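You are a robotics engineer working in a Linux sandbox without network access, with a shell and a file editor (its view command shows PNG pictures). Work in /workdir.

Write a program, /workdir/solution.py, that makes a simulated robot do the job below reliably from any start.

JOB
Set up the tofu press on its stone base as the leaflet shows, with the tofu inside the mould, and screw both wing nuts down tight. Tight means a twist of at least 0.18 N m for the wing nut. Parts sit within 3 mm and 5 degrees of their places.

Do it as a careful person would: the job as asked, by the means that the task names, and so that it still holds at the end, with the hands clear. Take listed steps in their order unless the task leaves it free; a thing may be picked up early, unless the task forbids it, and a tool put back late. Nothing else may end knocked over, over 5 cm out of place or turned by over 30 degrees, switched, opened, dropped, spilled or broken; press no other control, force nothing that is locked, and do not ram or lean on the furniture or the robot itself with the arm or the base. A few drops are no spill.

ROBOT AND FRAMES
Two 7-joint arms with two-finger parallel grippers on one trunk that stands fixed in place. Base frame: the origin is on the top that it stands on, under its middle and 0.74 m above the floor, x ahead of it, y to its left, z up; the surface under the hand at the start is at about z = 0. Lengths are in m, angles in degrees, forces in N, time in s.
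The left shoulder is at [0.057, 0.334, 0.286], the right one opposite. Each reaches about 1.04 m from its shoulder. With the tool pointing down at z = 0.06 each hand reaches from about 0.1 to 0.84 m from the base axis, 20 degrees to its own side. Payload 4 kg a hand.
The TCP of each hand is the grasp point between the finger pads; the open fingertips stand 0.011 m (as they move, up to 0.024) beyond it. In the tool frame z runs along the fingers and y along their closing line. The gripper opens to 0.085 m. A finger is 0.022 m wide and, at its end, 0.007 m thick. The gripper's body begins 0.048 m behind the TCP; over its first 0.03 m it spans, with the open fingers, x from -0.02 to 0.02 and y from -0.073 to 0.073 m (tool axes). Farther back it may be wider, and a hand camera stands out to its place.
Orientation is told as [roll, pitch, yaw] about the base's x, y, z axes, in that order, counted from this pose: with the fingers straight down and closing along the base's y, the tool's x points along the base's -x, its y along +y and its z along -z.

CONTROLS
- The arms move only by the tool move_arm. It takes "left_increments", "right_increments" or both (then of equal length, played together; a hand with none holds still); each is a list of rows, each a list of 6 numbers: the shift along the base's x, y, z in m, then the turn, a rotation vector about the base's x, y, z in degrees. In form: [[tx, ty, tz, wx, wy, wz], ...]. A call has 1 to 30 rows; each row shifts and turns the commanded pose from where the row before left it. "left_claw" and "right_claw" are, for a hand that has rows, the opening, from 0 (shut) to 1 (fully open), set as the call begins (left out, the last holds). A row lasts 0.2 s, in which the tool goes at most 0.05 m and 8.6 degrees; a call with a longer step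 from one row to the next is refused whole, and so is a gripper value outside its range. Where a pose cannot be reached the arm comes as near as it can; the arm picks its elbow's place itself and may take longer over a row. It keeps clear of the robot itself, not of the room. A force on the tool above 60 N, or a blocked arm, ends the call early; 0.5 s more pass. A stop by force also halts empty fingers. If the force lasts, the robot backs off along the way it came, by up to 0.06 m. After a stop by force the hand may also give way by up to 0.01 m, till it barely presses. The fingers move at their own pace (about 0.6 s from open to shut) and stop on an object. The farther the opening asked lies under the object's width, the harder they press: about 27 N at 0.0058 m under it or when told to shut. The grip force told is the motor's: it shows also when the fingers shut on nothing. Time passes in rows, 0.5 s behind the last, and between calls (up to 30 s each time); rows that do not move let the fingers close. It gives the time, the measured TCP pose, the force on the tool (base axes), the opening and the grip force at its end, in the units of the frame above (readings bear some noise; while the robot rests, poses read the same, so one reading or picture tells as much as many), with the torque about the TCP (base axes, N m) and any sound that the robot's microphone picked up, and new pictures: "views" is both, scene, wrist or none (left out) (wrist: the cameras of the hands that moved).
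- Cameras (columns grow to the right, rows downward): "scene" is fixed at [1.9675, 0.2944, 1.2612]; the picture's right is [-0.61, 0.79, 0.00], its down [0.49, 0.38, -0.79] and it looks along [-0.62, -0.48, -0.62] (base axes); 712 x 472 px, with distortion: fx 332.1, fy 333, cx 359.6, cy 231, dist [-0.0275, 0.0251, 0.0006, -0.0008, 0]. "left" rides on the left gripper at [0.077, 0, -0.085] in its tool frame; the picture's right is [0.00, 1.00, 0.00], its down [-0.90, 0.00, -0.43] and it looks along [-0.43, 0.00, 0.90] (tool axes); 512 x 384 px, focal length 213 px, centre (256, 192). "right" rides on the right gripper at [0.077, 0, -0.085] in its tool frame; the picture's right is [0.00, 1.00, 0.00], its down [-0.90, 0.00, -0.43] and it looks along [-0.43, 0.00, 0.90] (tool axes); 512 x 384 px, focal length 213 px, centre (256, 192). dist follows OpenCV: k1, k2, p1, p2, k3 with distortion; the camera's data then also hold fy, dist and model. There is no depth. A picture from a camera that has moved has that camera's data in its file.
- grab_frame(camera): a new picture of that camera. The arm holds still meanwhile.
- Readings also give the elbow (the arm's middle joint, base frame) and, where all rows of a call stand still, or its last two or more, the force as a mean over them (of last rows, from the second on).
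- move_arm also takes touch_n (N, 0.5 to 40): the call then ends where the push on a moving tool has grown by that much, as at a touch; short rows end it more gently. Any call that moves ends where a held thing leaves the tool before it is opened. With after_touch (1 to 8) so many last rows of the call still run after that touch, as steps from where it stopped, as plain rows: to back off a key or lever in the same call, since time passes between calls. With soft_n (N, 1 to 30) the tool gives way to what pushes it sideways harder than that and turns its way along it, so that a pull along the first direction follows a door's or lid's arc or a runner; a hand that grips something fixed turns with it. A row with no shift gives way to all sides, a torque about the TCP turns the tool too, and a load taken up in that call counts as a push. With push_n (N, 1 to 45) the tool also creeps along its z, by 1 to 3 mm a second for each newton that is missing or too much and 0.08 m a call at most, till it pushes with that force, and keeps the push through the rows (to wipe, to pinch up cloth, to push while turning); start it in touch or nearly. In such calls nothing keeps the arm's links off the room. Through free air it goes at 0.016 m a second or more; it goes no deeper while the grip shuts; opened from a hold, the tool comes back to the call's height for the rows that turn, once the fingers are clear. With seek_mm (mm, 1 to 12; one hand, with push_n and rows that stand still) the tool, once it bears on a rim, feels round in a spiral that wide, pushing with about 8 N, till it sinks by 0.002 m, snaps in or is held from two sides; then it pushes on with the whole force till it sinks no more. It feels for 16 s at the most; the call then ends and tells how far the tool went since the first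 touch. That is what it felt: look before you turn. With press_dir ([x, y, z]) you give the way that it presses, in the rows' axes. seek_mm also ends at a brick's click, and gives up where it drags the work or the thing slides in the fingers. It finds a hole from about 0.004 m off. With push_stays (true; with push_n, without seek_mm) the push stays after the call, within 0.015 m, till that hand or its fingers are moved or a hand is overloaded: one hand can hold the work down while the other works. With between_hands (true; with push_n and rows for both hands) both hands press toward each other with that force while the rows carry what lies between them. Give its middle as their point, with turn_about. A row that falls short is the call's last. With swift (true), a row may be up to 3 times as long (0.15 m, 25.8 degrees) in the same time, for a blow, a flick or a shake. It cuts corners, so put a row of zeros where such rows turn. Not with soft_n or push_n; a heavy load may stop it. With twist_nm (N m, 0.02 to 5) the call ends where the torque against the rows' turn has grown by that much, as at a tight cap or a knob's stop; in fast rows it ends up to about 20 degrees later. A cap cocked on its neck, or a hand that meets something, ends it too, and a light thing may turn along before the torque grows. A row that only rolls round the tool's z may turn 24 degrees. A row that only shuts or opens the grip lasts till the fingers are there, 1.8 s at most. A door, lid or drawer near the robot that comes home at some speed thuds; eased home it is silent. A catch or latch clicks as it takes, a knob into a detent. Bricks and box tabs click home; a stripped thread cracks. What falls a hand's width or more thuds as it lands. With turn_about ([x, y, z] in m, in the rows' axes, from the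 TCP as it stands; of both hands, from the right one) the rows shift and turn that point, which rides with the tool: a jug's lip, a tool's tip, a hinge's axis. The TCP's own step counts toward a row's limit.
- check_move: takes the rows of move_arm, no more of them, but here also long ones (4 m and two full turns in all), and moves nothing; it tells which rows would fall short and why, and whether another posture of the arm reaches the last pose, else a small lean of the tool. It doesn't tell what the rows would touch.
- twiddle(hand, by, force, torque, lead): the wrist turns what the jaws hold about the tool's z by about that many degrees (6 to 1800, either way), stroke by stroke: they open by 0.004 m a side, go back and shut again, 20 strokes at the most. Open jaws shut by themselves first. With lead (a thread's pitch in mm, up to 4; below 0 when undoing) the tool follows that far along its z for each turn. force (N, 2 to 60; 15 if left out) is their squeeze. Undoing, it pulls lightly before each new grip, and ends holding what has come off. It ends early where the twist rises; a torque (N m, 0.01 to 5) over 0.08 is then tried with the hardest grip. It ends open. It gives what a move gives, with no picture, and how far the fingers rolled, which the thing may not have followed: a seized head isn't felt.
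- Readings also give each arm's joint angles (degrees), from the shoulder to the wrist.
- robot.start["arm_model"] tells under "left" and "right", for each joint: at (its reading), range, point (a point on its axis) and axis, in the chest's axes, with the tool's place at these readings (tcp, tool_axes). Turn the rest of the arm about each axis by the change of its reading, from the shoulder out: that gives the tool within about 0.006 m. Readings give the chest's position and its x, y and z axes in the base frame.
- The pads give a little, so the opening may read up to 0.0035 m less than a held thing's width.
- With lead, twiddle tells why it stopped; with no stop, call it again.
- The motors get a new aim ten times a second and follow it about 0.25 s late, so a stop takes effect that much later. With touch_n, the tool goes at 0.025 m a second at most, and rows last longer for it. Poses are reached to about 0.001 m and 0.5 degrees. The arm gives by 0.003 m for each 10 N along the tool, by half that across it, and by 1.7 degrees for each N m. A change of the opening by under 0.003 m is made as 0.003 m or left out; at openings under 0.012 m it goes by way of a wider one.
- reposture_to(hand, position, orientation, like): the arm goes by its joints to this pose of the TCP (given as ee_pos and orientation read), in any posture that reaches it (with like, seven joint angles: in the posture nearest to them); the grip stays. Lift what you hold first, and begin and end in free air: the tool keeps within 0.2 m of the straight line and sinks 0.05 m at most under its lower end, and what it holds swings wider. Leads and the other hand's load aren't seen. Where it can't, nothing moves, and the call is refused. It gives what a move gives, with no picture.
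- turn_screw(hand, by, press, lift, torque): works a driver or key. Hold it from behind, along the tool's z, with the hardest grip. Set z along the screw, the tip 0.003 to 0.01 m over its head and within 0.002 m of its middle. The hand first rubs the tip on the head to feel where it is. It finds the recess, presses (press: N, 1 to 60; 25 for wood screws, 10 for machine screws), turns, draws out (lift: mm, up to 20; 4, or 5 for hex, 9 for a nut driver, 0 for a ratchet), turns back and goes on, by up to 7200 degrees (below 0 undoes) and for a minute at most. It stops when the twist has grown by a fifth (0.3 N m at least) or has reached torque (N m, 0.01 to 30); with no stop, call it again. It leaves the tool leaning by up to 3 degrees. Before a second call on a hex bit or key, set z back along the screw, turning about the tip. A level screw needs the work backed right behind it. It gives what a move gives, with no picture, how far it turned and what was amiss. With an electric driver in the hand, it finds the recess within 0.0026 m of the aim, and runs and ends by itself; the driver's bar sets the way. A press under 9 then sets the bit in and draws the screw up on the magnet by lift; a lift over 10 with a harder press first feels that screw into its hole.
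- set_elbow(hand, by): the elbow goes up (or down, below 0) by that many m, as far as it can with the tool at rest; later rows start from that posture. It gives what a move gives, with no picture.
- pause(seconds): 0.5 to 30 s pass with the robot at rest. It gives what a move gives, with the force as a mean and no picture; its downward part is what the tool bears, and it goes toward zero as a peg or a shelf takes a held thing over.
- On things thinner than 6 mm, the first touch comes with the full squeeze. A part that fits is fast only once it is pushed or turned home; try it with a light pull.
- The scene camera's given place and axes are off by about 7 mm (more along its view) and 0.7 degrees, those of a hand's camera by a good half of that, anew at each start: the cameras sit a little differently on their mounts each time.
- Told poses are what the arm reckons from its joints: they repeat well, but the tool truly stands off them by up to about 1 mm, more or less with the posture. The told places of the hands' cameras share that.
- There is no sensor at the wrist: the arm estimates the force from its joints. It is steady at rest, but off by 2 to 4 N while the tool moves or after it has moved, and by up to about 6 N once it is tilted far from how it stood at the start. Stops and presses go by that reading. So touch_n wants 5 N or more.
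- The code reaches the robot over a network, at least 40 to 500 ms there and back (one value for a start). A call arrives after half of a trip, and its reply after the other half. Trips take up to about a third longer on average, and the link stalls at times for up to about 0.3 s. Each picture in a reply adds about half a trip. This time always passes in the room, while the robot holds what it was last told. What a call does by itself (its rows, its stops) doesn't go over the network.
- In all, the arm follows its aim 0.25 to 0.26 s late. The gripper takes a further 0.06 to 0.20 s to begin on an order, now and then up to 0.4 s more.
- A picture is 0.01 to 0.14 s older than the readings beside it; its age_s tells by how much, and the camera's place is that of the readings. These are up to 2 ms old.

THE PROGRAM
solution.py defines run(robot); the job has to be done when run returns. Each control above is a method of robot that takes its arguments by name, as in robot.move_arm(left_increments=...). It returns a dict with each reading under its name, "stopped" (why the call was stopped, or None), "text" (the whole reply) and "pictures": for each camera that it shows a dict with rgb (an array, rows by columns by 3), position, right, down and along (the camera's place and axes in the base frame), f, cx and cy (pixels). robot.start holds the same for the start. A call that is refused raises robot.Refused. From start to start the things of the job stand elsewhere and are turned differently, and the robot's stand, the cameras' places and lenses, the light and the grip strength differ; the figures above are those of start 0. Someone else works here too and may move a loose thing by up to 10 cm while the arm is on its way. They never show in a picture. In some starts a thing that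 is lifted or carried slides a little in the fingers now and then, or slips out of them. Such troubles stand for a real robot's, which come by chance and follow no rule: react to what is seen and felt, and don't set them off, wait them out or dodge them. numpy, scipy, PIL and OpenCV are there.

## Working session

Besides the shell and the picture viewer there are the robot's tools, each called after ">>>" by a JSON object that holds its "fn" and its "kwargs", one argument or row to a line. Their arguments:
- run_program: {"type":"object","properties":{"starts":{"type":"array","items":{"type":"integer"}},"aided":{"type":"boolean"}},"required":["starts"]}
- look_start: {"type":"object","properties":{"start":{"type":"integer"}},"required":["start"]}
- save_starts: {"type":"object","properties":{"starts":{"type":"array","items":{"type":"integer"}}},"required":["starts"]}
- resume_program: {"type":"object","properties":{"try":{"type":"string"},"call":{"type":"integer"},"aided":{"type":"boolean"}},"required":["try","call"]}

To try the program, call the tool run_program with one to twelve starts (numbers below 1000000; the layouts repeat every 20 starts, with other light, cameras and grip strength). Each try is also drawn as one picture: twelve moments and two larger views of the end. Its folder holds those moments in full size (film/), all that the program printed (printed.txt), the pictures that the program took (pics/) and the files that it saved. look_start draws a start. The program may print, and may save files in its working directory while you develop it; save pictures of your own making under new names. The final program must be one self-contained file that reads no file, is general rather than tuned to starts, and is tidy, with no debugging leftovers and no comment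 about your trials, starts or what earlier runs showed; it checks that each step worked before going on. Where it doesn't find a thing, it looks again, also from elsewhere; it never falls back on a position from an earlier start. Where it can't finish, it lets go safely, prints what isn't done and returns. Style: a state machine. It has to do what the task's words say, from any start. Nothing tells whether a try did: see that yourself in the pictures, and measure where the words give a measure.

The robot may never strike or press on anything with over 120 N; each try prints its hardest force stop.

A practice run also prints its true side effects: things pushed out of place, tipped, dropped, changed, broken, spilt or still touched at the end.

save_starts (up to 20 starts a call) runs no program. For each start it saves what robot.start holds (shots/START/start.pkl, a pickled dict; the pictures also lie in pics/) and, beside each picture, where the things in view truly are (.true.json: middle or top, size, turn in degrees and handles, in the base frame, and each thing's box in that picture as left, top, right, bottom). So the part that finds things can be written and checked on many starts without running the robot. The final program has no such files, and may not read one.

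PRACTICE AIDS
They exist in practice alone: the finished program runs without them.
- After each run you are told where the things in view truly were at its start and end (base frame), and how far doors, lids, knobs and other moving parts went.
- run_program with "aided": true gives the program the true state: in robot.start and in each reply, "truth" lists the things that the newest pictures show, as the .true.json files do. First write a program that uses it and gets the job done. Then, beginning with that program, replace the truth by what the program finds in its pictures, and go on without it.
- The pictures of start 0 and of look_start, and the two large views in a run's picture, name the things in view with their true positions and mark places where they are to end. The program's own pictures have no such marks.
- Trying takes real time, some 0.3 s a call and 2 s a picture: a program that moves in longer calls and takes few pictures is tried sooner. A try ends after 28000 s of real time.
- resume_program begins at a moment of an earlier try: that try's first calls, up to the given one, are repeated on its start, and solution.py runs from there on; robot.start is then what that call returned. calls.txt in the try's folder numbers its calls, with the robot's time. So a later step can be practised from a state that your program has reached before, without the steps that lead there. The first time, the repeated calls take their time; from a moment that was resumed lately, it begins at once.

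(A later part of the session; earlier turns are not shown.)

```bash
cd /workdir && cat build.sh && wc -l src/*.py dev/*.py && cat src/a_geom.py src/b_models.py
```

```text
#!/bin/sh
# ./build.sh dbg -> with notes and logs ; ./build.sh -> clean final program
cd /workdir
if [ "$1" = dbg ]; then cat src/*.py $2 dev/dbg.py > solution.py; else python dev/strip.py; fi
python -c "import solution"
  181 src/a_geom.py
  117 src/b_models.py
  191 src/c_vision.py
   71 src/d_search.py
  138 src/e_arm.py
  110 src/f_bench.py
   93 src/g_parts.py
  294 src/h_job.py
   43 dev/dbg.py
   13 dev/ex1.py
   31 dev/ex2.py
   46 dev/ex3.py
   29 dev/ex4.py
    9 dev/ex5.py
   37 dev/ex_common.py
   19 dev/lay.py
   35 dev/lib.py
   20 dev/m1.py
  104 dev/m2.py
   20 dev/m3.py
   16 dev/m4.py
   13 dev/m5.py
   54 dev/meas.py
   12 dev/rec.py
   20 dev/t1.py
   18 dev/t2.py
   11 dev/t3.py
   42 dev/t4.py
   34 dev/x1.py
   19 dev/x2.py
   31 dev/x3.py
 1871 total
from collections import namedtuple
from functools import cache

import cv2
import numpy as np
from scipy.spatial import ConvexHull, cKDTree
from scipy.spatial.transform import Rotation

MM = 0.001
X, Y, Z = np.eye(3)


# ---------------------------------------------------------------- rigid poses

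def pose(position=(0, 0, 0), rotation=None):
    T = np.eye(4)
    T[:3, 3] = position
    if rotation is not None:
        T[:3, :3] = rotation
    return T


def turn(axis, degrees):
    return Rotation.from_rotvec(np.asarray(axis, float) * degrees, degrees=True).as_matrix()


def flat_pose(x, y, z, yaw=0.0):
    return pose((x, y, z), turn(Z, yaw))


def inverse(T):
    return pose(-T[:3, :3].T @ T[:3, 3], T[:3, :3].T)


def apply(T, points):
    return np.asarray(points, float) @ T[:3, :3].T + T[:3, 3]


def shifted(T, shift):
    return pose(T[:3, 3] + shift, T[:3, :3])


def twisted(T, twist):
    """T moved by a shift and a rotation vector (radians) about its own origin, both in the outer axes."""
    return pose(T[:3, 3] + twist[:3], Rotation.from_rotvec(twist[3:]).as_matrix() @ T[:3, :3])


def twist_between(A, B):
    return np.r_[B[:3, 3] - A[:3, 3], Rotation.from_matrix(B[:3, :3] @ A[:3, :3].T).as_rotvec()]


def gap(A, B):
    """Distance in metres and angle in degrees between two poses."""
    twist = twist_between(A, B)
    return np.linalg.norm(twist[:3]), np.degrees(np.linalg.norm(twist[3:]))


def heading(vector):
    return np.degrees(np.arctan2(vector[1], vector[0]))


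def wrap(degrees, period=360.0):
    return (degrees + period / 2) % period - period / 2


def unit(vector):
    return vector / np.linalg.norm(vector, axis=-1, keepdims=True)


# ---------------------------------------------------------------- solid models (sizes in mm)

class Solid:
    """A convex piece: its corners, bounding planes and edges with their two face normals."""

    def __init__(self, corners):
        self.corners = np.array(corners, float) * MM
        hull = ConvexHull(self.corners)
        _, first = np.unique(hull.equations.round(6), axis=0, return_index=True)
        self.planes = hull.equations[first]
        self.centre = self.corners.mean(0)
        self.radius = np.linalg.norm(self.corners - self.centre, axis=1).max()
        self.edges = []
        for face, neighbours in enumerate(hull.neighbors):
            for other in neighbours[neighbours > face]:
                a, b = hull.equations[face, :3], hull.equations[other, :3]
                if a @ b < 0.99999:
                    ends = np.intersect1d(hull.simplices[face], hull.simplices[other])
                    self.edges.append((*self.corners[ends], a, b))

    def depth(self, points):
        """How far points lie inside (below 0 outside)."""
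        return -(points @ self.planes[:, :3].T + self.planes[:, 3]).max(1)

    def blocks(self, eye, points, margin):
        """Whether the solid, grown by margin, cuts the lines of sight from eye to points."""
        outside = self.planes[:, :3] @ eye + self.planes[:, 3] - margin
        rate = (points - eye) @ self.planes[:, :3].T
        rate[np.abs(rate) < 1e-12] = 1e-12
        crossing = -outside / rate
        enter = np.where(rate < 0, crossing, 0).max(1)
        leave = np.where(rate > 0, crossing, 1).min(1)
        return np.maximum(enter, 0) < np.minimum(leave, 1)


def box(xs, ys, zs):
    return Solid([(x, y, z) for x in xs for y in ys for z in zs])


def span(size, middle=0.0):
    return middle - size / 2, middle + size / 2


def circle(diameter, x=0.0, y=0.0, sides=24):
    angles = np.arange(sides) * 2 * np.pi / sides
    return np.c_[x + diameter / 2 * np.cos(angles), y + diameter / 2 * np.sin(angles)]


def cylinder(diameter, zs, x=0.0, y=0.0):
    return Solid([(*point, z) for point in circle(diameter, x, y) for z in zs])


def plate(outline, ys):
    return Solid([(x, y, z) for x, z in outline for y in ys])


class Shape:
    """A union of solids, with points along its real edges (or an outline's). Holes are (diameter, x, z, facing)."""

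    def __init__(self, solids, holes=(), spacing=3.0, outline=None):
        self.solids = solids
        self.corners = np.vstack([solid.corners for solid in solids])
        self.centre = (self.corners.min(0) + self.corners.max(0)) / 2
        self.radius = np.linalg.norm(self.corners - self.centre, axis=1).max()
        self.core = np.vstack([solid.centre + share * (solid.corners[::1 + len(solid.corners) // 16] - solid.centre)
                               for solid in solids for share in (0.4, 0.7)])
        edges = outline.edges if outline else [edge for solid in solids for edge in solid.edges]
        samples = self._sample(edges, spacing)
        samples = samples[self._is_crease(samples)]
        rims = []
        for diameter, x, z, facing in holes:
            ring = np.c_[circle(diameter, x, sides=16), np.full(16, z)] * MM
            rims += [(a, b, Z * facing, np.zeros(3)) for a, b in zip(ring, np.roll(ring, 1, 0))]
        if rims:
            samples = np.vstack([samples, self._sample(rims, spacing)])
        self.points, self.tangents, self.face_a, self.face_b = np.hsplit(samples, 4)
        self.rounded = (self.face_a * self.face_b).sum(1) > 0.95

    @staticmethod
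    def _sample(edges, spacing):
        rows = []
        for start, end, face_a, face_b in edges:
            count = max(1, round(np.linalg.norm(end - start) / (spacing * MM)))
            for share in (np.arange(count) + 0.5) / count:
                rows.append(np.r_[start + share * (end - start), unit(end - start), face_a, face_b])
        return np.array(rows)

    def _is_crease(self, samples):
        """False where the union is flat across the edge of one of its pieces, or buries it."""
        points, tangents, face_a, _ = np.hsplit(samples, 4)
        across = np.cross(tangents, face_a)
        filled = sum(self.depth(points + 0.05 * MM * (np.cos(angle) * face_a + np.sin(angle) * across)) > 0
                     for angle in np.radians(np.arange(2.5, 360, 5)))
        return (filled != 36) & (filled < 70)

    def depth(self, points):
        return np.max([solid.depth(points) for solid in self.solids], axis=0)


def blocked(solids, eye, points, margin):
    """Whether any of the solids hides the points from the eye."""
    hidden = np.zeros(len(points), bool)
    rays = points - eye
    lengths = (rays * rays).sum(1)
    for solid in solids:
        to_centre = solid.centre - eye
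        share = np.clip(rays @ to_centre / lengths, 0, 1)
        miss = to_centre @ to_centre - 2 * share * (rays @ to_centre) + share ** 2 * lengths
        near = np.flatnonzero((miss < (solid.radius + 2 * abs(margin)) ** 2) & ~hidden)
        if len(near):
            hidden[near] = solid.blocks(eye, points[near], margin)
    return hidden


# ---------------------------------------------------------------- the things of the job
# Each model has its origin under its middle, x along its length and z up as it is used.

SIGNS = (-1, 1)
STUD_X, STUD_TOP, SHOULDER = 104, 153, 121
RECESS_FLOOR, PLATE_TOP, SLAT_TOP = 24, 8.2, 16
TRAY_FLOOR, TRAY_RIM = 5, 13
NUT_SPAN, HUB = 43.8, 17.8
WING = [(7, 3), (14.5, 5.8), (21.8, 13.5), (21.6, 19.5), (19, 23), (12.5, 22), (7, 12.5)]


def model_base():
    solids = [box(span(250), span(150), (0, RECESS_FLOOR))]
    for end in SIGNS:
        solids += [box((85.5 * end, 125 * end), span(150), (RECESS_FLOOR, 28)),
                   cylinder(20, (28, 29.5), STUD_X * end),
                   cylinder(14, (28, SHOULDER), STUD_X * end),
                   cylinder(8, (SHOULDER, STUD_TOP), STUD_X * end)]
        solids += [box((8.5 * end, 85.5 * end), (57.5 * side, 75 * side), (RECESS_FLOOR, 28)) for side in SIGNS]
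    return Shape(solids, spacing=4)


def model_drain():
    solids = [box(span(168), span(112), (0, PLATE_TOP))]
    solids += [box(span(79), (40 * side, 53.7 * side), (PLATE_TOP, 28)) for side in SIGNS]
    solids += [box((75.2 * end, 83 * end), span(84), (PLATE_TOP, 20)) for end in SIGNS]
    solids += [box(span(11, 14.5 * slat), span(56), (PLATE_TOP, SLAT_TOP)) for slat in range(-3, 4)]
    return Shape(solids, spacing=4)


def model_lapped_board(length, slot, whole, slotted):
    """A mould board: whole and slotted are the heights of its plain and its slotted half."""
    solids = [box(span(length), span(10), whole), box(span(2 * slot[0]), span(10), slotted)]
    return Shape(solids + [box((slot[1] * end, length / 2 * end), span(10), slotted) for end in SIGNS])


def model_nut():
    hub = Solid([(*point, z) for diameter, z in ((17.6, 0), (15.5, 13)) for point in circle(diameter)])
    wings = [plate([(x * side, z) for x, z in WING], span(3)) for side in SIGNS]
    return Shape([hub] + wings, holes=[(8.4, 0, 13, 1), (8.4, 0, 0, -1)], spacing=1.5)


def model_tray():
    solids = [box(span(260), span(320), (0, TRAY_FLOOR))]
    for side in SIGNS:
        solids += [box((122 * side, 130 * side), span(320), (TRAY_FLOOR, TRAY_RIM)),
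                   box(span(244), (152 * side, 160 * side), (TRAY_FLOOR, TRAY_RIM))]
    return Shape(solids, spacing=6, outline=box(span(260), span(320), (0, TRAY_RIM)))


def model_leaflet():
    profile = ((-97, 0), (-91, 0), (58, 265), (52, 265))
    return Shape([Solid([(x, y, z) for x in span(420) for y, z in profile])], spacing=8)


MODELS = {
    "base": model_base,
    "drain board": model_drain,
    "tofu": lambda: Shape([box(span(94), span(52), (0, 36))]),
    "long board": lambda: model_lapped_board(148, (49.2, 60.8), (0, 30), (30, 60)),
    "short board": lambda: model_lapped_board(106, (28.3, 39.7), (30.5, 60), (0, 30.5)),
    "pressing board": lambda: Shape([box(span(97), span(55), (0, 10)), cylinder(15, (10, 37))]),
    "block": lambda: Shape([cylinder(42, (0, 36))], holes=[(17, 0, 36, 1), (17, 0, 0, -1)]),
    "crossbar": lambda: Shape([box(span(236), span(28), (0, 14))],
                              holes=[(9.2, STUD_X * end, z, up) for end in SIGNS for z, up in ((14, 1), (0, -1))]),
    "wing nut": model_nut,
    "tray": model_tray,
    "leaflet": model_leaflet,
}


@cache
def model(kind):
    return MODELS[kind]()


class Thing:
    def __init__(self, kind, place=None):
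        self.kind = kind
        self.shape = model(kind)
        self.pose = place

    @property
    def centre(self):
        return apply(self.pose, self.shape.centre)


# ---------------------------------------------------------------- the hand, in its tool frame

FULL_OPENING = 85
TOOL_DOWN = np.diag([-1.0, 1.0, -1.0])
CAMERA_TILT = 25.47
CAMERA = pose((0.077, 0, -0.085), turn(Y, -CAMERA_TILT) @ turn(Z, 90))


def finger_reach(opening):
    """How far the fingertips stand beyond the TCP (mm): they swing forward on their links as they close."""
    return np.sqrt(57.5 ** 2 - (opening / 2 - 5.5) ** 2) - 33


@cache
def hand_model(opening):
    """Camera, wrist, palm, links and fingers at an opening in whole mm."""
    tip, half = finger_reach(opening), opening / 2
    swing = (tip - 11) / 13.5
    profiles = [(22, [(half, tip), (half + 7, tip), (half + 7, tip - 38), (half, tip - 38)]),
                (14, [(half + 4, tip - 4), (half + 9, tip - 8), (half + 14, tip - 40), (half + 4, tip - 40)]),
                (39, [(half + 2, tip - 41), (half + 9, tip - 38), (half + 14, tip - 44), (20, -82), (8, -78)]),
                (27, [(half + 8, tip - 44), (half + 30, tip - 46), (69 - 7 * swing, 24 * swing - 88), (31, -90)])]
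    solids = [box((30, 105), span(56), (-135, -72)),
              Solid([(*point, z) for point in circle(120, sides=8) for z in (-150, -370)]),
              box(span(76), span(84), (-150, -63))]
    solids += [Solid([(x, y * side, z) for x in span(width) for y, z in profile])
               for width, profile in profiles for side in SIGNS]
    return Shape(solids, spacing=6)
```

```bash
cd /workdir && cat src/c_vision.py src/d_search.py
```

```text
# ---------------------------------------------------------------- pictures and the edges in them

class View:
    """A picture from a hand's camera. error is the small twist by which the hand stood off its told pose."""

    def __init__(self, picture, arm):
        self.arm = arm
        self.hand_shape = hand_model(round(arm.opening))
        self.image = cv2.GaussianBlur(np.float32(picture["rgb"]) / 110, (0, 0), 0.6)
        self.focal = picture["f"]
        self.middle = np.array([picture["cx"], picture["cy"]]) - 0.5
        axes = Rotation.from_matrix(np.c_[picture["right"], picture["down"], picture["along"]]).as_matrix()
        self.told = pose(picture["position"], axes) @ inverse(CAMERA)
        self.error = np.zeros(6)

    @property
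    def hand(self):
        return twisted(self.told, self.error)

    @property
    def camera(self):
        return self.hand @ self.arm.mount

    def project(self, points):
        local = apply(inverse(self.camera), points)
        local[:, 2] = np.maximum(local[:, 2], MM)
        return local[:, :2] / local[:, 2:] * self.focal + self.middle, local

    def sample(self, pixels, interpolation=cv2.INTER_LINEAR):
        flat = np.float32(pixels).reshape(len(pixels), -1, 2)
        colours = cv2.remap(self.image, flat, None, interpolation, borderMode=cv2.BORDER_REPLICATE)
        return colours.reshape(*pixels.shape[:-1], 3)

    def in_sight(self, points, others):
        """Which points lie in the picture, hidden neither by the hand nor by the other things."""
        pixels, local = self.project(points)
        height, width = self.image.shape[:2]
        seen = (local[:, 2] > 0.02) & (pixels > 3).all(1) & (pixels < (width - 4, height - 4)).all(1)
        eye = self.camera[:3, 3]
        covers = [(self.hand_shape.solids[2:], self.hand, self.arm.outline_margin)]
        for solids, place, margin in covers + [(other.shape.solids, other.pose, -0.3 * MM) for other in others]:
            back = inverse(place)
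            seen[seen] = ~blocked(solids, apply(back, eye), apply(back, points[seen]), margin)
        return seen

    def unexplained(self, things):
        """A picture that is 0 where the hand or one of the things shows, and 1 elsewhere."""
        mask = np.pad(np.ones(np.array(self.image.shape[:2]) - 2, np.float32), 1)
        solids = [(solid, self.hand) for solid in self.hand_shape.solids[2:]]
        for solid, place in solids + [(solid, thing.pose) for thing in things for solid in thing.shape.solids]:
            pixels, local = self.project(apply(place, solid.corners))
            if local[:, 2].max() > 0.02:
                cv2.fillConvexPoly(mask, cv2.convexHull(np.int32(pixels.clip(-9000, 9000))), 0)
        return cv2.erode(mask, np.ones((4, 4)))

    def facing_edges(self, shape, place):
        """Indices of the model's edge points that face the camera and that it does not hide itself."""
        eye = apply(inverse(place), self.camera[:3, 3])
        a, b = (((eye - shape.points) * face).sum(1) > 0 for face in (shape.face_a, shape.face_b))
        facing = np.flatnonzero(np.where(shape.rounded, a != b, a | b))
        return facing[~blocked(shape.solids, eye, shape.points[facing], -0.1 * MM)]

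    def visible_edges(self, thing, scene):
        facing = self.facing_edges(thing.shape, thing.pose)
        others = [other for other in scene if other is not thing]
        return facing[self.in_sight(apply(thing.pose, thing.shape.points[facing]), others)]

    def track(self, thing, chosen, reach):
        """Looks for the picture's edge up to reach pixels to either side of the chosen model points."""
        points = apply(thing.pose, thing.shape.points[chosen])
        pixels, local = self.project(points)
        along = unit(self.project(points + 0.1 * MM * thing.shape.tangents[chosen] @ thing.pose[:3, :3].T)[0] - pixels)
        across = along[:, ::-1] * (-1, 1)
        steps = np.arange(-reach - 1, reach + 1.01, 0.5)
        grid = (pixels[:, None, None] + steps[:, None, None] * across[:, None, None]
                + np.arange(-1.5, 2)[:, None] * along[:, None, None])
        patch = self.sample(grid, cv2.INTER_CUBIC)
        profile = patch.mean(2)
        slope = np.linalg.norm(profile[:, 2:] - profile[:, :-2], axis=2)
        before, here, after = slope[:, :-2], slope[:, 1:-1], slope[:, 2:]
        steps = steps[2:-2]
        lengthwise = np.linalg.norm(patch[:, 2:-2, -1] - patch[:, 2:-2, 0], axis=2) / 3
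        strength = (here > before) * (here >= after) * np.maximum(here - 1.5 * lengthwise, 0)
        merit = np.sqrt(strength) * np.exp(-(steps / reach) ** 2)
        best = np.arange(len(points)), merit.argmax(1)
        bend = np.minimum(before[best] - 2 * here[best] + after[best], -1e-6)
        offset = steps[best[1]] + np.clip((before[best] - after[best]) / bend, -1, 1) / 4
        gradient = np.c_[across, -(across * local[:, :2]).sum(1) / local[:, 2]] * self.focal / local[:, 2:]
        return Edges(points, pixels, along, offset, strength[best], gradient @ self.camera[:3, :3].T)


Edges = namedtuple("Edges", "points pixels along offset strength gradient")


def crowded(tracks):
    """Per track, the edge points that have a parallel neighbour too near to be told apart from it."""
    pixels, along = np.vstack([edges.pixels for edges in tracks]), np.vstack([edges.along for edges in tracks])
    a, b = cKDTree(pixels).query_pairs(4.5, output_type="ndarray").T
    apart = np.abs(((pixels[b] - pixels[a]) * along[a, ::-1] * (-1, 1)).sum(1))
    close = (np.abs((along[a] * along[b]).sum(1)) > 0.95) & (apart > 0.5) & (apart < 2.6)
    marked = np.zeros(len(pixels), bool)
    marked[a[close]] = marked[b[close]] = True
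    return np.split(marked, np.cumsum([len(edges.pixels) for edges in tracks])[:-1])


def support(views, thing, scene):
    """The share of a thing's visible edges that the pictures bear out. It is low if little of it can be seen."""
    hits, facing = [], 0
    for view in views:
        facing += len(view.facing_edges(thing.shape, thing.pose))
        chosen = view.visible_edges(thing, scene)
        if len(chosen):
            edges = view.track(thing, chosen, 3)
            hits += list(np.clip(edges.strength / 0.08, 0, 1) * np.exp(-edges.offset ** 4))
    return sum(hits) / max(len(hits), 0.5 * facing / len(views))


def tint(views, thing, scene):
    """A thing's redness, yellowness and brightness at points all over it, against the grey of the stone."""
    colours = [np.zeros((0, 3))]
    for view in views:
        points = apply(thing.pose, thing.shape.core)
        points = points[view.in_sight(points, [other for other in scene if other is not thing])]
        if len(points):
            colours.append(view.sample(view.project(points)[0]) / view.arm.grey)
    red, green, blue = np.vstack(colours).T + 0.01
    return np.log(red / green), np.log(green / blue), green


# ---------------------------------------------------------------- fitting models to edges

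class Body:
    """Things that move as one in a fit. The first is expected at a pose, give or take mm and degrees in axes."""

    def __init__(self, things, mm, degrees, expected=None, axes=np.eye(3)):
        self.things = things
        self.expected = things[0].pose if expected is None else expected
        self.stiffness = stiffness(mm, degrees, axes)

    def move(self, twist):
        change = twisted(self.things[0].pose, twist) @ inverse(self.things[0].pose)
        for thing in self.things:
            thing.pose = change @ thing.pose


def stiffness(mm, degrees, axes=np.eye(3)):
    spread = np.r_[np.ones(3) * mm * MM, np.radians(np.ones(3) * degrees)]
    turned = np.kron(np.eye(2), axes)
    return turned @ np.diag(spread ** -2) @ turned.T


def fit(views, bodies, scene, reaches=(4, 3, 3, 2, 2), view_play=(0.3, 0.03), calibrate=None):
    """Moves the bodies, the views' errors and, to calibrate it, an arm's camera mount till models and edges agree."""
    unknowns = [*bodies, *views, calibrate]
    slot = {id(unknown): np.arange(6) + 6 * number for number, unknown in enumerate(unknowns)}
    members = [(body, thing) for body in bodies for thing in body.things]
    for round_, reach in enumerate(reaches):
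        if round_ in (0, len(reaches) // 2):
            chosen = {(view, thing): view.visible_edges(thing, scene) for view in views for _, thing in members}
        normal, pull = np.zeros((6 * len(unknowns),) * 2), np.zeros(6 * len(unknowns))

        def hold(unknown, spring, stretch):
            normal[np.ix_(slot[id(unknown)], slot[id(unknown)])] += spring
            pull[slot[id(unknown)]] += spring @ stretch

        for view in views:
            shown = [(body, thing) for body, thing in members if len(chosen[view, thing])]
            tracks = [view.track(thing, chosen[view, thing], reach) for _, thing in shown]
            for (body, _), edges, unclear in zip(shown, tracks, crowded(tracks) if tracks else []):
                weight = (np.minimum(edges.strength / 0.25, 1) ** 2 * np.where(unclear, 0.1, 1)
                          / (1 + (edges.offset / (0.35 * reach)) ** 2) ** 2)
                about = [np.c_[edges.gradient, np.cross(edges.points - origin[:3, 3], edges.gradient)]
                         for origin in (body.things[0].pose, view.hand, view.camera)]
                to_hand = np.kron(np.eye(2), view.hand[:3, :3]) * (view.arm is calibrate)
                jacobian = np.c_[about[0], -about[1], -about[2] @ to_hand]
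                columns = np.r_[slot[id(body)], slot[id(view)], slot[id(calibrate)]]
                normal[np.ix_(columns, columns)] += jacobian.T @ (jacobian * weight[:, None])
                pull[columns] += jacobian.T @ (weight * edges.offset)
            hold(view, stiffness(*view_play), -view.error)
        for body in bodies:
            hold(body, body.stiffness, twist_between(body.things[0].pose, body.expected))
        hold(calibrate, stiffness(5, 0.5), twist_between(calibrate.mount if calibrate else CAMERA, CAMERA))
        step = np.linalg.solve(normal, pull)
        for body in bodies:
            body.move(step[slot[id(body)]])
        for view in views:
            view.error = view.error + step[slot[id(view)]]
        if calibrate:
            calibrate.mount = twisted(calibrate.mount, step[slot[id(calibrate)]])


# ---------------------------------------------------------------- searching pictures for a thing

class Plan:
    """A view redrawn from above on level planes around a spot, as maps of edge direction (in doubled angles)."""

    def __init__(self, view, spot, half_cells, cell, known):
        self.view, self.spot, self.half_cells, self.cell = view, spot, half_cells, cell
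        self.image = np.dstack([np.sqrt(view.image + 0.05), view.unexplained(known)])
        self.maps = {}

    def picture(self, height):
        to_camera = inverse(self.view.camera)
        corner = np.r_[self.spot - self.half_cells * self.cell, height]
        lens = np.array([[self.view.focal, 0, self.view.middle[0]], [0, self.view.focal, self.view.middle[1]], Z])
        homography = lens @ np.c_[to_camera[:3, :2] * self.cell, apply(to_camera, corner)]
        return cv2.warpPerspective(self.image, homography, (2 * self.half_cells + 1,) * 2,
                                   flags=cv2.INTER_LINEAR | cv2.WARP_INVERSE_MAP, borderMode=cv2.BORDER_REPLICATE)

    def edges(self, height):
        if height not in self.maps:
            picture = self.picture(height)
            dx, dy = (cv2.Sobel(picture, cv2.CV_32F, *order)[..., :3] / 8 for order in ((1, 0), (0, 1)))
            doubled = np.array([(dy * dy - dx * dx).sum(2), -2 * (dx * dy).sum(2)])
            size = np.hypot(*doubled) + 1e-9
            doubled *= picture[..., 3] / (np.sqrt(size) * (np.sqrt(size) + 0.06))
            self.maps[height] = [cv2.GaussianBlur(layer, (0, 0), 0.7) - 0.7 * cv2.GaussianBlur(layer, (0, 0), 3)
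                                 for layer in doubled]
        return self.maps[height]


def search(views, shape, poses, reach, count=1, known=()):
    """Slides each of the poses by up to reach along x and y. Returns the count that fit the views' edges best."""
    spot = poses[0][:2, 3]
    finest = min(np.linalg.norm(view.camera[:3, 3] - poses[0][:3, 3]) / view.focal for view in views)
    cell = max(0.8 * finest, shape.radius / 55)
    slide = int(reach / cell)
    margin = int((2.2 * shape.radius + 0.02) / cell) if shape.radius < 0.05 else int(1.4 * shape.radius / cell)
    plans = [Plan(view, spot, slide + margin, cell, known) for view in views]
    scores = np.array([sum(slide_score(plan, shape, place, slide) for plan in plans) for place in poses])
    best = scores.max(0)
    found = []
    for _ in range(count):
        row, column = np.unravel_index(best.argmax(), best.shape)
        shift = np.array([column - slide, row - slide, 0]) * cell
        found.append(shifted(poses[scores[:, row, column].argmax()], shift))
        cv2.circle(best, (int(column), int(row)), int(0.016 / cell), -1e6, -1)
    return found


def slide_score(plan, shape, place, slide):
    """How well the model's edges lie on the plan's edges, for each shift of up to slide cells."""
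    eye = plan.view.camera[:3, 3]
    facing = plan.view.facing_edges(shape, place)
    facing = facing[np.abs(shape.tangents[facing] @ place[2, :3]) < 0.98]
    facing = facing[np.linspace(0, len(facing) - 1, min(len(facing), 120)).astype(int)]
    rays = apply(place, shape.points[facing]) - eye
    tangents = shape.tangents[facing] @ place[:3, :3].T
    angles = 2 * np.arctan2(*(tangents - rays * (tangents[:, 2] / rays[:, 2])[:, None])[:, 1::-1].T)
    layer = np.clip(plan.cell * (eye[2] - place[2, 3]) / (slide * plan.cell + MM), 4 * MM, 0.05)
    heights = np.round((rays[:, 2] + eye[2]) / layer) * layer
    spots = eye[:2] + rays[:, :2] * ((heights - eye[2]) / rays[:, 2])[:, None]
    corners = np.round((spots - plan.spot) / plan.cell).astype(int) + plan.half_cells - slide
    size = 2 * slide + 1
    score = np.zeros((size, size), np.float32)
    for (column, row), height, angle in zip(corners, heights, angles):
        if 0 <= min(column, row) and max(column, row) <= 2 * (plan.half_cells - slide):
            for layer_map, share in zip(plan.edges(round(height, 4)), (np.cos(angle), np.sin(angle))):
                score = cv2.scaleAdd(layer_map[row:row + size, column:column + size], float(share), score)
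    return score / max(len(facing), 1)
```

```bash
cd /workdir && cat src/e_arm.py src/f_bench.py
```

```text
# ---------------------------------------------------------------- the arms

class Trouble(Exception):
    """A step did not work as it should."""


def hand_rotation(yaw, lean=0.0):
    """Fingers down, the hand leaning away from its camera's side by lean degrees."""
    return turn(Z, yaw) @ turn(Y, lean) @ TOOL_DOWN


def split_yaw(rotation):
    """A hand's rotation as its yaw about the upright and the tilt that goes before it."""
    _, _, z, w = Rotation.from_matrix(rotation @ TOOL_DOWN).as_quat()
    yaw = np.degrees(2 * np.arctan2(z, w))
    return yaw, Rotation.from_matrix(turn(Z, -yaw) @ rotation @ TOOL_DOWN).as_rotvec()


def rows_through(poses):
    twists = [twist_between(a, b) for a, b in zip(poses, poses[1:])]
    return [[*map(float, twist[:3]), *map(float, np.degrees(twist[3:]))] for twist in twists]


class Arm:
    UPPER_ARM, FOREARM, HAND = 0.4208, 0.3143, 0.3095
    ROWS_PER_CALL = 30

    def __init__(self, robot, name):
        self.robot, self.name = robot, name
        self.side = 1 if name == "left" else -1
        self.shoulder = np.array([0.057, 0.334 * self.side, 0.286])
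        self.mount = CAMERA
        self.outline_margin = 8 * MM
        self.grey = np.ones(3)
        self.offsets = [np.zeros(3)]
        self.read(robot.start)

    def read(self, reply):
        def value(key):
            return np.array(reply[f"{self.name}_{key}"], float)
        self.told = value("ee_pos")
        rotation = Rotation.from_euler("xyz", value("orientation"), degrees=True).as_matrix() @ TOOL_DOWN
        self.pose = pose(self.told + np.median(self.offsets, axis=0), rotation)
        self.force, self.moment = value("ft_force"), value("moment")
        self.opening = float(np.clip(value("grip_width") / MM, 0, FULL_OPENING))
        self.squeeze = float(value("grasp_force"))
        self.wrist_roll = value("joint angles")[6]

    def look(self):
        """Takes a picture. The camera's told place is the steadier reading of where the hand is."""
        view = View(self.robot.grab_frame(camera=self.name)["pictures"][self.name], self)
        self.offsets = self.offsets[-8:] + [view.told[:3, 3] - self.told]
        self.pose = view.told
        return view

    def play(self, rows, opening=None, **options):
        """Runs rows, in as many calls as they need. Returns why they were cut short, or None."""
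        if opening is not None:
            options[f"{self.name}_claw"] = float(np.clip(opening / FULL_OPENING, 0, 1))
        for first in range(0, len(rows), self.ROWS_PER_CALL):
            options[f"{self.name}_increments"] = rows[first:first + self.ROWS_PER_CALL]
            reply = self.robot.move_arm(**options)
            self.read(reply)
            if reply["stopped"]:
                return reply["stopped"]
        return None

    def set_opening(self, opening):
        self.play([[0.0] * 6], opening)

    def easy_yaw(self, place):
        """The yaw at which the wrist is in the middle of its travel: the camera faces away from the shoulder."""
        return heading(place[:3, 3] - self.shoulder) + 180 * self.side

    def wrist_strain(self, place):
        return wrap(split_yaw(place[:3, :3])[0] - self.easy_yaw(place))

    def route(self, waypoints, stride=0.035, swing=7.0, start=None):
        """Poses a row apart from here through the waypoints, turning the way round that the wrist allows."""
        poses = [self.pose if start is None else start]
        yaw, tilt = split_yaw(poses[0][:3, :3])
        about = self.easy_yaw(poses[0])
        if gap(poses[0], self.pose)[1] < 5:
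            about -= self.side * self.wrist_roll
        yaw = about + wrap(yaw - about)
        for goal in waypoints:
            origin, goal_tilt = poses[-1][:3, 3], split_yaw(goal[:3, :3])[1]
            spin = self.easy_yaw(goal) + self.wrist_strain(goal) - yaw
            if gap(poses[-1], goal)[1] < 20:
                spin = wrap(spin)
            angle = abs(spin) + np.degrees(np.linalg.norm(goal_tilt - tilt))
            count = max(1, int(np.ceil(max(np.linalg.norm(goal[:3, 3] - origin) / stride, angle / swing))))
            for share in np.arange(1, count + 1) / count:
                leaning = Rotation.from_rotvec(tilt + share * (goal_tilt - tilt)).as_matrix()
                poses.append(pose(origin + share * (goal[:3, 3] - origin),
                                  turn(Z, yaw + share * spin) @ leaning @ TOOL_DOWN))
            yaw, tilt = yaw + spin, goal_tilt
        return poses

    def slack(self, place):
        """How many degrees the joints stay short of their ends at a pose of the hand, with the elbow up."""
        axis = place[:3, 2]
        wrist = place[:3, 3] - self.HAND * axis - self.shoulder
        distance = np.linalg.norm(wrist)
        bend = (distance ** 2 - self.UPPER_ARM ** 2 - self.FOREARM ** 2) / (2 * self.UPPER_ARM * self.FOREARM)
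        if abs(bend) >= 1:
            return -90.0
        outward = wrist / distance
        along = (distance ** 2 + self.UPPER_ARM ** 2 - self.FOREARM ** 2) / (2 * distance)
        elbow = along * outward + np.sqrt(self.UPPER_ARM ** 2 - along ** 2) * unit(Z - outward * outward[2])
        forearm = unit(wrist - elbow)
        sideways = unit(forearm - axis * (forearm @ axis))
        bend, pitch, roll = np.degrees(np.arccos(np.clip([bend, forearm @ axis, sideways @ place[:3, 0]], -1, 1)))
        return min(2 * (145 - bend), bend - 10, 117 - pitch, (165 - roll) / 2)

    def can_reach(self, waypoints):
        rows = rows_through(self.route(waypoints, stride=0.4, swing=60))[:self.ROWS_PER_CALL]
        return "fall short" not in self.robot.check_move(**{f"{self.name}_increments": rows})["text"]

    def go(self, *waypoints, opening=None, stride=0.035, swing=7.0):
        """Moves through free air, and checks that the hand got there."""
        stopped = self.play(rows_through(self.route(waypoints, stride, swing)), opening)
        distance, angle = gap(self.pose, waypoints[-1])
        if stopped or distance > 6 * MM or angle > 3:
            raise Trouble(f"the {self.name} hand did not reach its goal ({stopped or 'out of reach'})")

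    def feel(self, goal, touch=6.0, stride=0.004):
        """Moves slowly toward goal. Returns whether it met something on the way."""
        return self.play(rows_through(self.route([goal], stride, 3.0)), touch_n=touch) is not None


def viewing_pose(target, yaw, slant, distance):
    """The hand's pose at which its camera looks at target from that distance, slant degrees off the upright."""
    rotation = hand_rotation(yaw, CAMERA_TILT - slant)
    camera = pose(rotation=rotation) @ CAMERA
    return pose(target - distance * camera[:3, 2] - camera[:3, 3], rotation)


# ---------------------------------------------------------------- what is known of the table

Look = namedtuple("Look", "redness yellowness brightness")
ANY = (-9, 9)
GREY, WOOD = Look((-0.1, 0.12), (-0.15, 0.16), (0.5, 9)), Look((0.12, 0.6), (0.12, 0.7), ANY)
LOOKS = {"base": Look(ANY, ANY, ANY), "tofu": GREY, "leaflet": Look((-0.1, 0.2), (-0.15, 0.24), (0.7, 9)),
         "tray": Look(ANY, ANY, (0, 0.65))}

LYING = turn(X, 90)
RESTS = {"wing nut": [LYING, np.eye(3)]}


def resting(kind, rotation, spot, ground):
    """The pose at which a thing, turned so, lies on the ground with its middle over the spot."""
    shape = model(kind)
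    middle = rotation @ shape.centre
    return pose((spot[0] - middle[0], spot[1] - middle[1], ground - (shape.corners @ rotation[2]).min()), rotation)


def rest_poses(kind, spot, ground, rests=None):
    """Poses over a spot in all the ways that the thing can be turned about the upright."""
    step = np.clip(np.degrees(4 * MM / model(kind).radius), 2, 12)
    poses = []
    for rest in rests or RESTS.get(kind, [np.eye(3)]):
        upright = abs(rest[2, 2]) > 0.99
        yaws = [0] if upright and kind == "block" else np.arange(0, 180 if upright else 360, step)
        poses += [resting(kind, turn(Z, yaw) @ rest, spot, ground) for yaw in yaws]
    return poses


def levelled(place, height):
    return flat_pose(*place[:2, 3], height, heading(place[:3, 0]))


def looks_right(views, thing, scene):
    redness, yellowness, brightness = tint(views, thing, scene)
    if len(redness) < 5:
        return False
    if thing.kind == "wing nut":
        return np.mean(yellowness - 1.5 * redness > 0.3) > 0.2
    ranges = LOOKS.get(thing.kind, WOOD)
    return all(low < np.median(values) < high for values, (low, high) in zip((redness, yellowness, brightness), ranges))


def clearance(shape, place, things):
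    """About the least gap between a shape and the things or the table; below 0 where they overlap."""
    points = apply(place, np.vstack([shape.points, shape.corners]))
    least = points[:, 2].min()
    for thing in things:
        near = points[np.linalg.norm(points - thing.centre, axis=1) < thing.shape.radius + 0.03]
        if len(near):
            theirs = apply(inverse(place) @ thing.pose, thing.shape.points[::1 + len(thing.shape.points) // 900])
            least = min(least, -thing.shape.depth(apply(inverse(thing.pose), near)).max(), -shape.depth(theirs).max())
    return least


class Bench:
    """The things that have been found: furnishings, loose parts, and the press (its base and what sits on it)."""

    def __init__(self):
        self.furnishings, self.loose, self.press = [], [], []

    @property
    def things(self):
        return self.furnishings + self.loose + self.press

    @property
    def base(self):
        return self.press[0]

    def others(self, thing):
        return [other for other in self.things if other is not thing]

    def seated(self, kind):
        """Poses of the parts of a kind that sit on the base, in its frame."""
        return [inverse(self.base.pose) @ part.pose for part in self.press if part.kind == kind]

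    def ground(self, spot):
        for tray in self.furnishings:
            if tray.kind == "tray" and tray.shape.depth(apply(inverse(tray.pose), [[*spot[:2], 2.5 * MM]]))[0] > 0:
                return TRAY_FLOOR * MM
        return 0.0

    def detect(self, views, kind, poses, reach, count=4):
        """Searches the views for a thing not yet known. Returns (support, thing) for the likely finds, best first."""
        known = [thing for thing in self.things if thing.kind != "tray"]
        finds = []
        for place in search(views, model(kind), poses, reach, count, known):
            thing = Thing(kind, place)
            fit(views, [Body([thing], (5, 5, 3), (0.5, 0.5, 5))], self.things, view_play=(0.05, 0.005))
            if looks_right(views, thing, self.things):
                finds.append((support(views, thing, self.things), thing))
        return sorted(finds, key=lambda find: -find[0])

    def press_body(self, mm=2.0, degrees=0.5):
        return Body(self.press, (mm, mm, 0.7), (0.08, 0.08, degrees), expected=levelled(self.base.pose, 0))

    def follow_press(self, views, reach=0.02):
        """Finds the press anew near its last place. Returns whether the views bear it out."""
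        swings = np.arange(-2, 3) * 2 if reach < 0.05 else np.arange(-90, 90, 2.5)
        poses = [levelled(self.base.pose, 0) @ flat_pose(0, 0, 0, swing) for swing in swings]
        before = self.base.pose
        self.press_body().move(twist_between(before, search(views, self.base.shape, poses, reach)[0]))
        fit(views, [self.press_body(5, 3)], self.things, reaches=(5, 4, 3, 3, 2, 2))
        if support(views, self.base, self.things) > 0.55:
            return True
        self.press_body().move(twist_between(self.base.pose, before))
        return False
```

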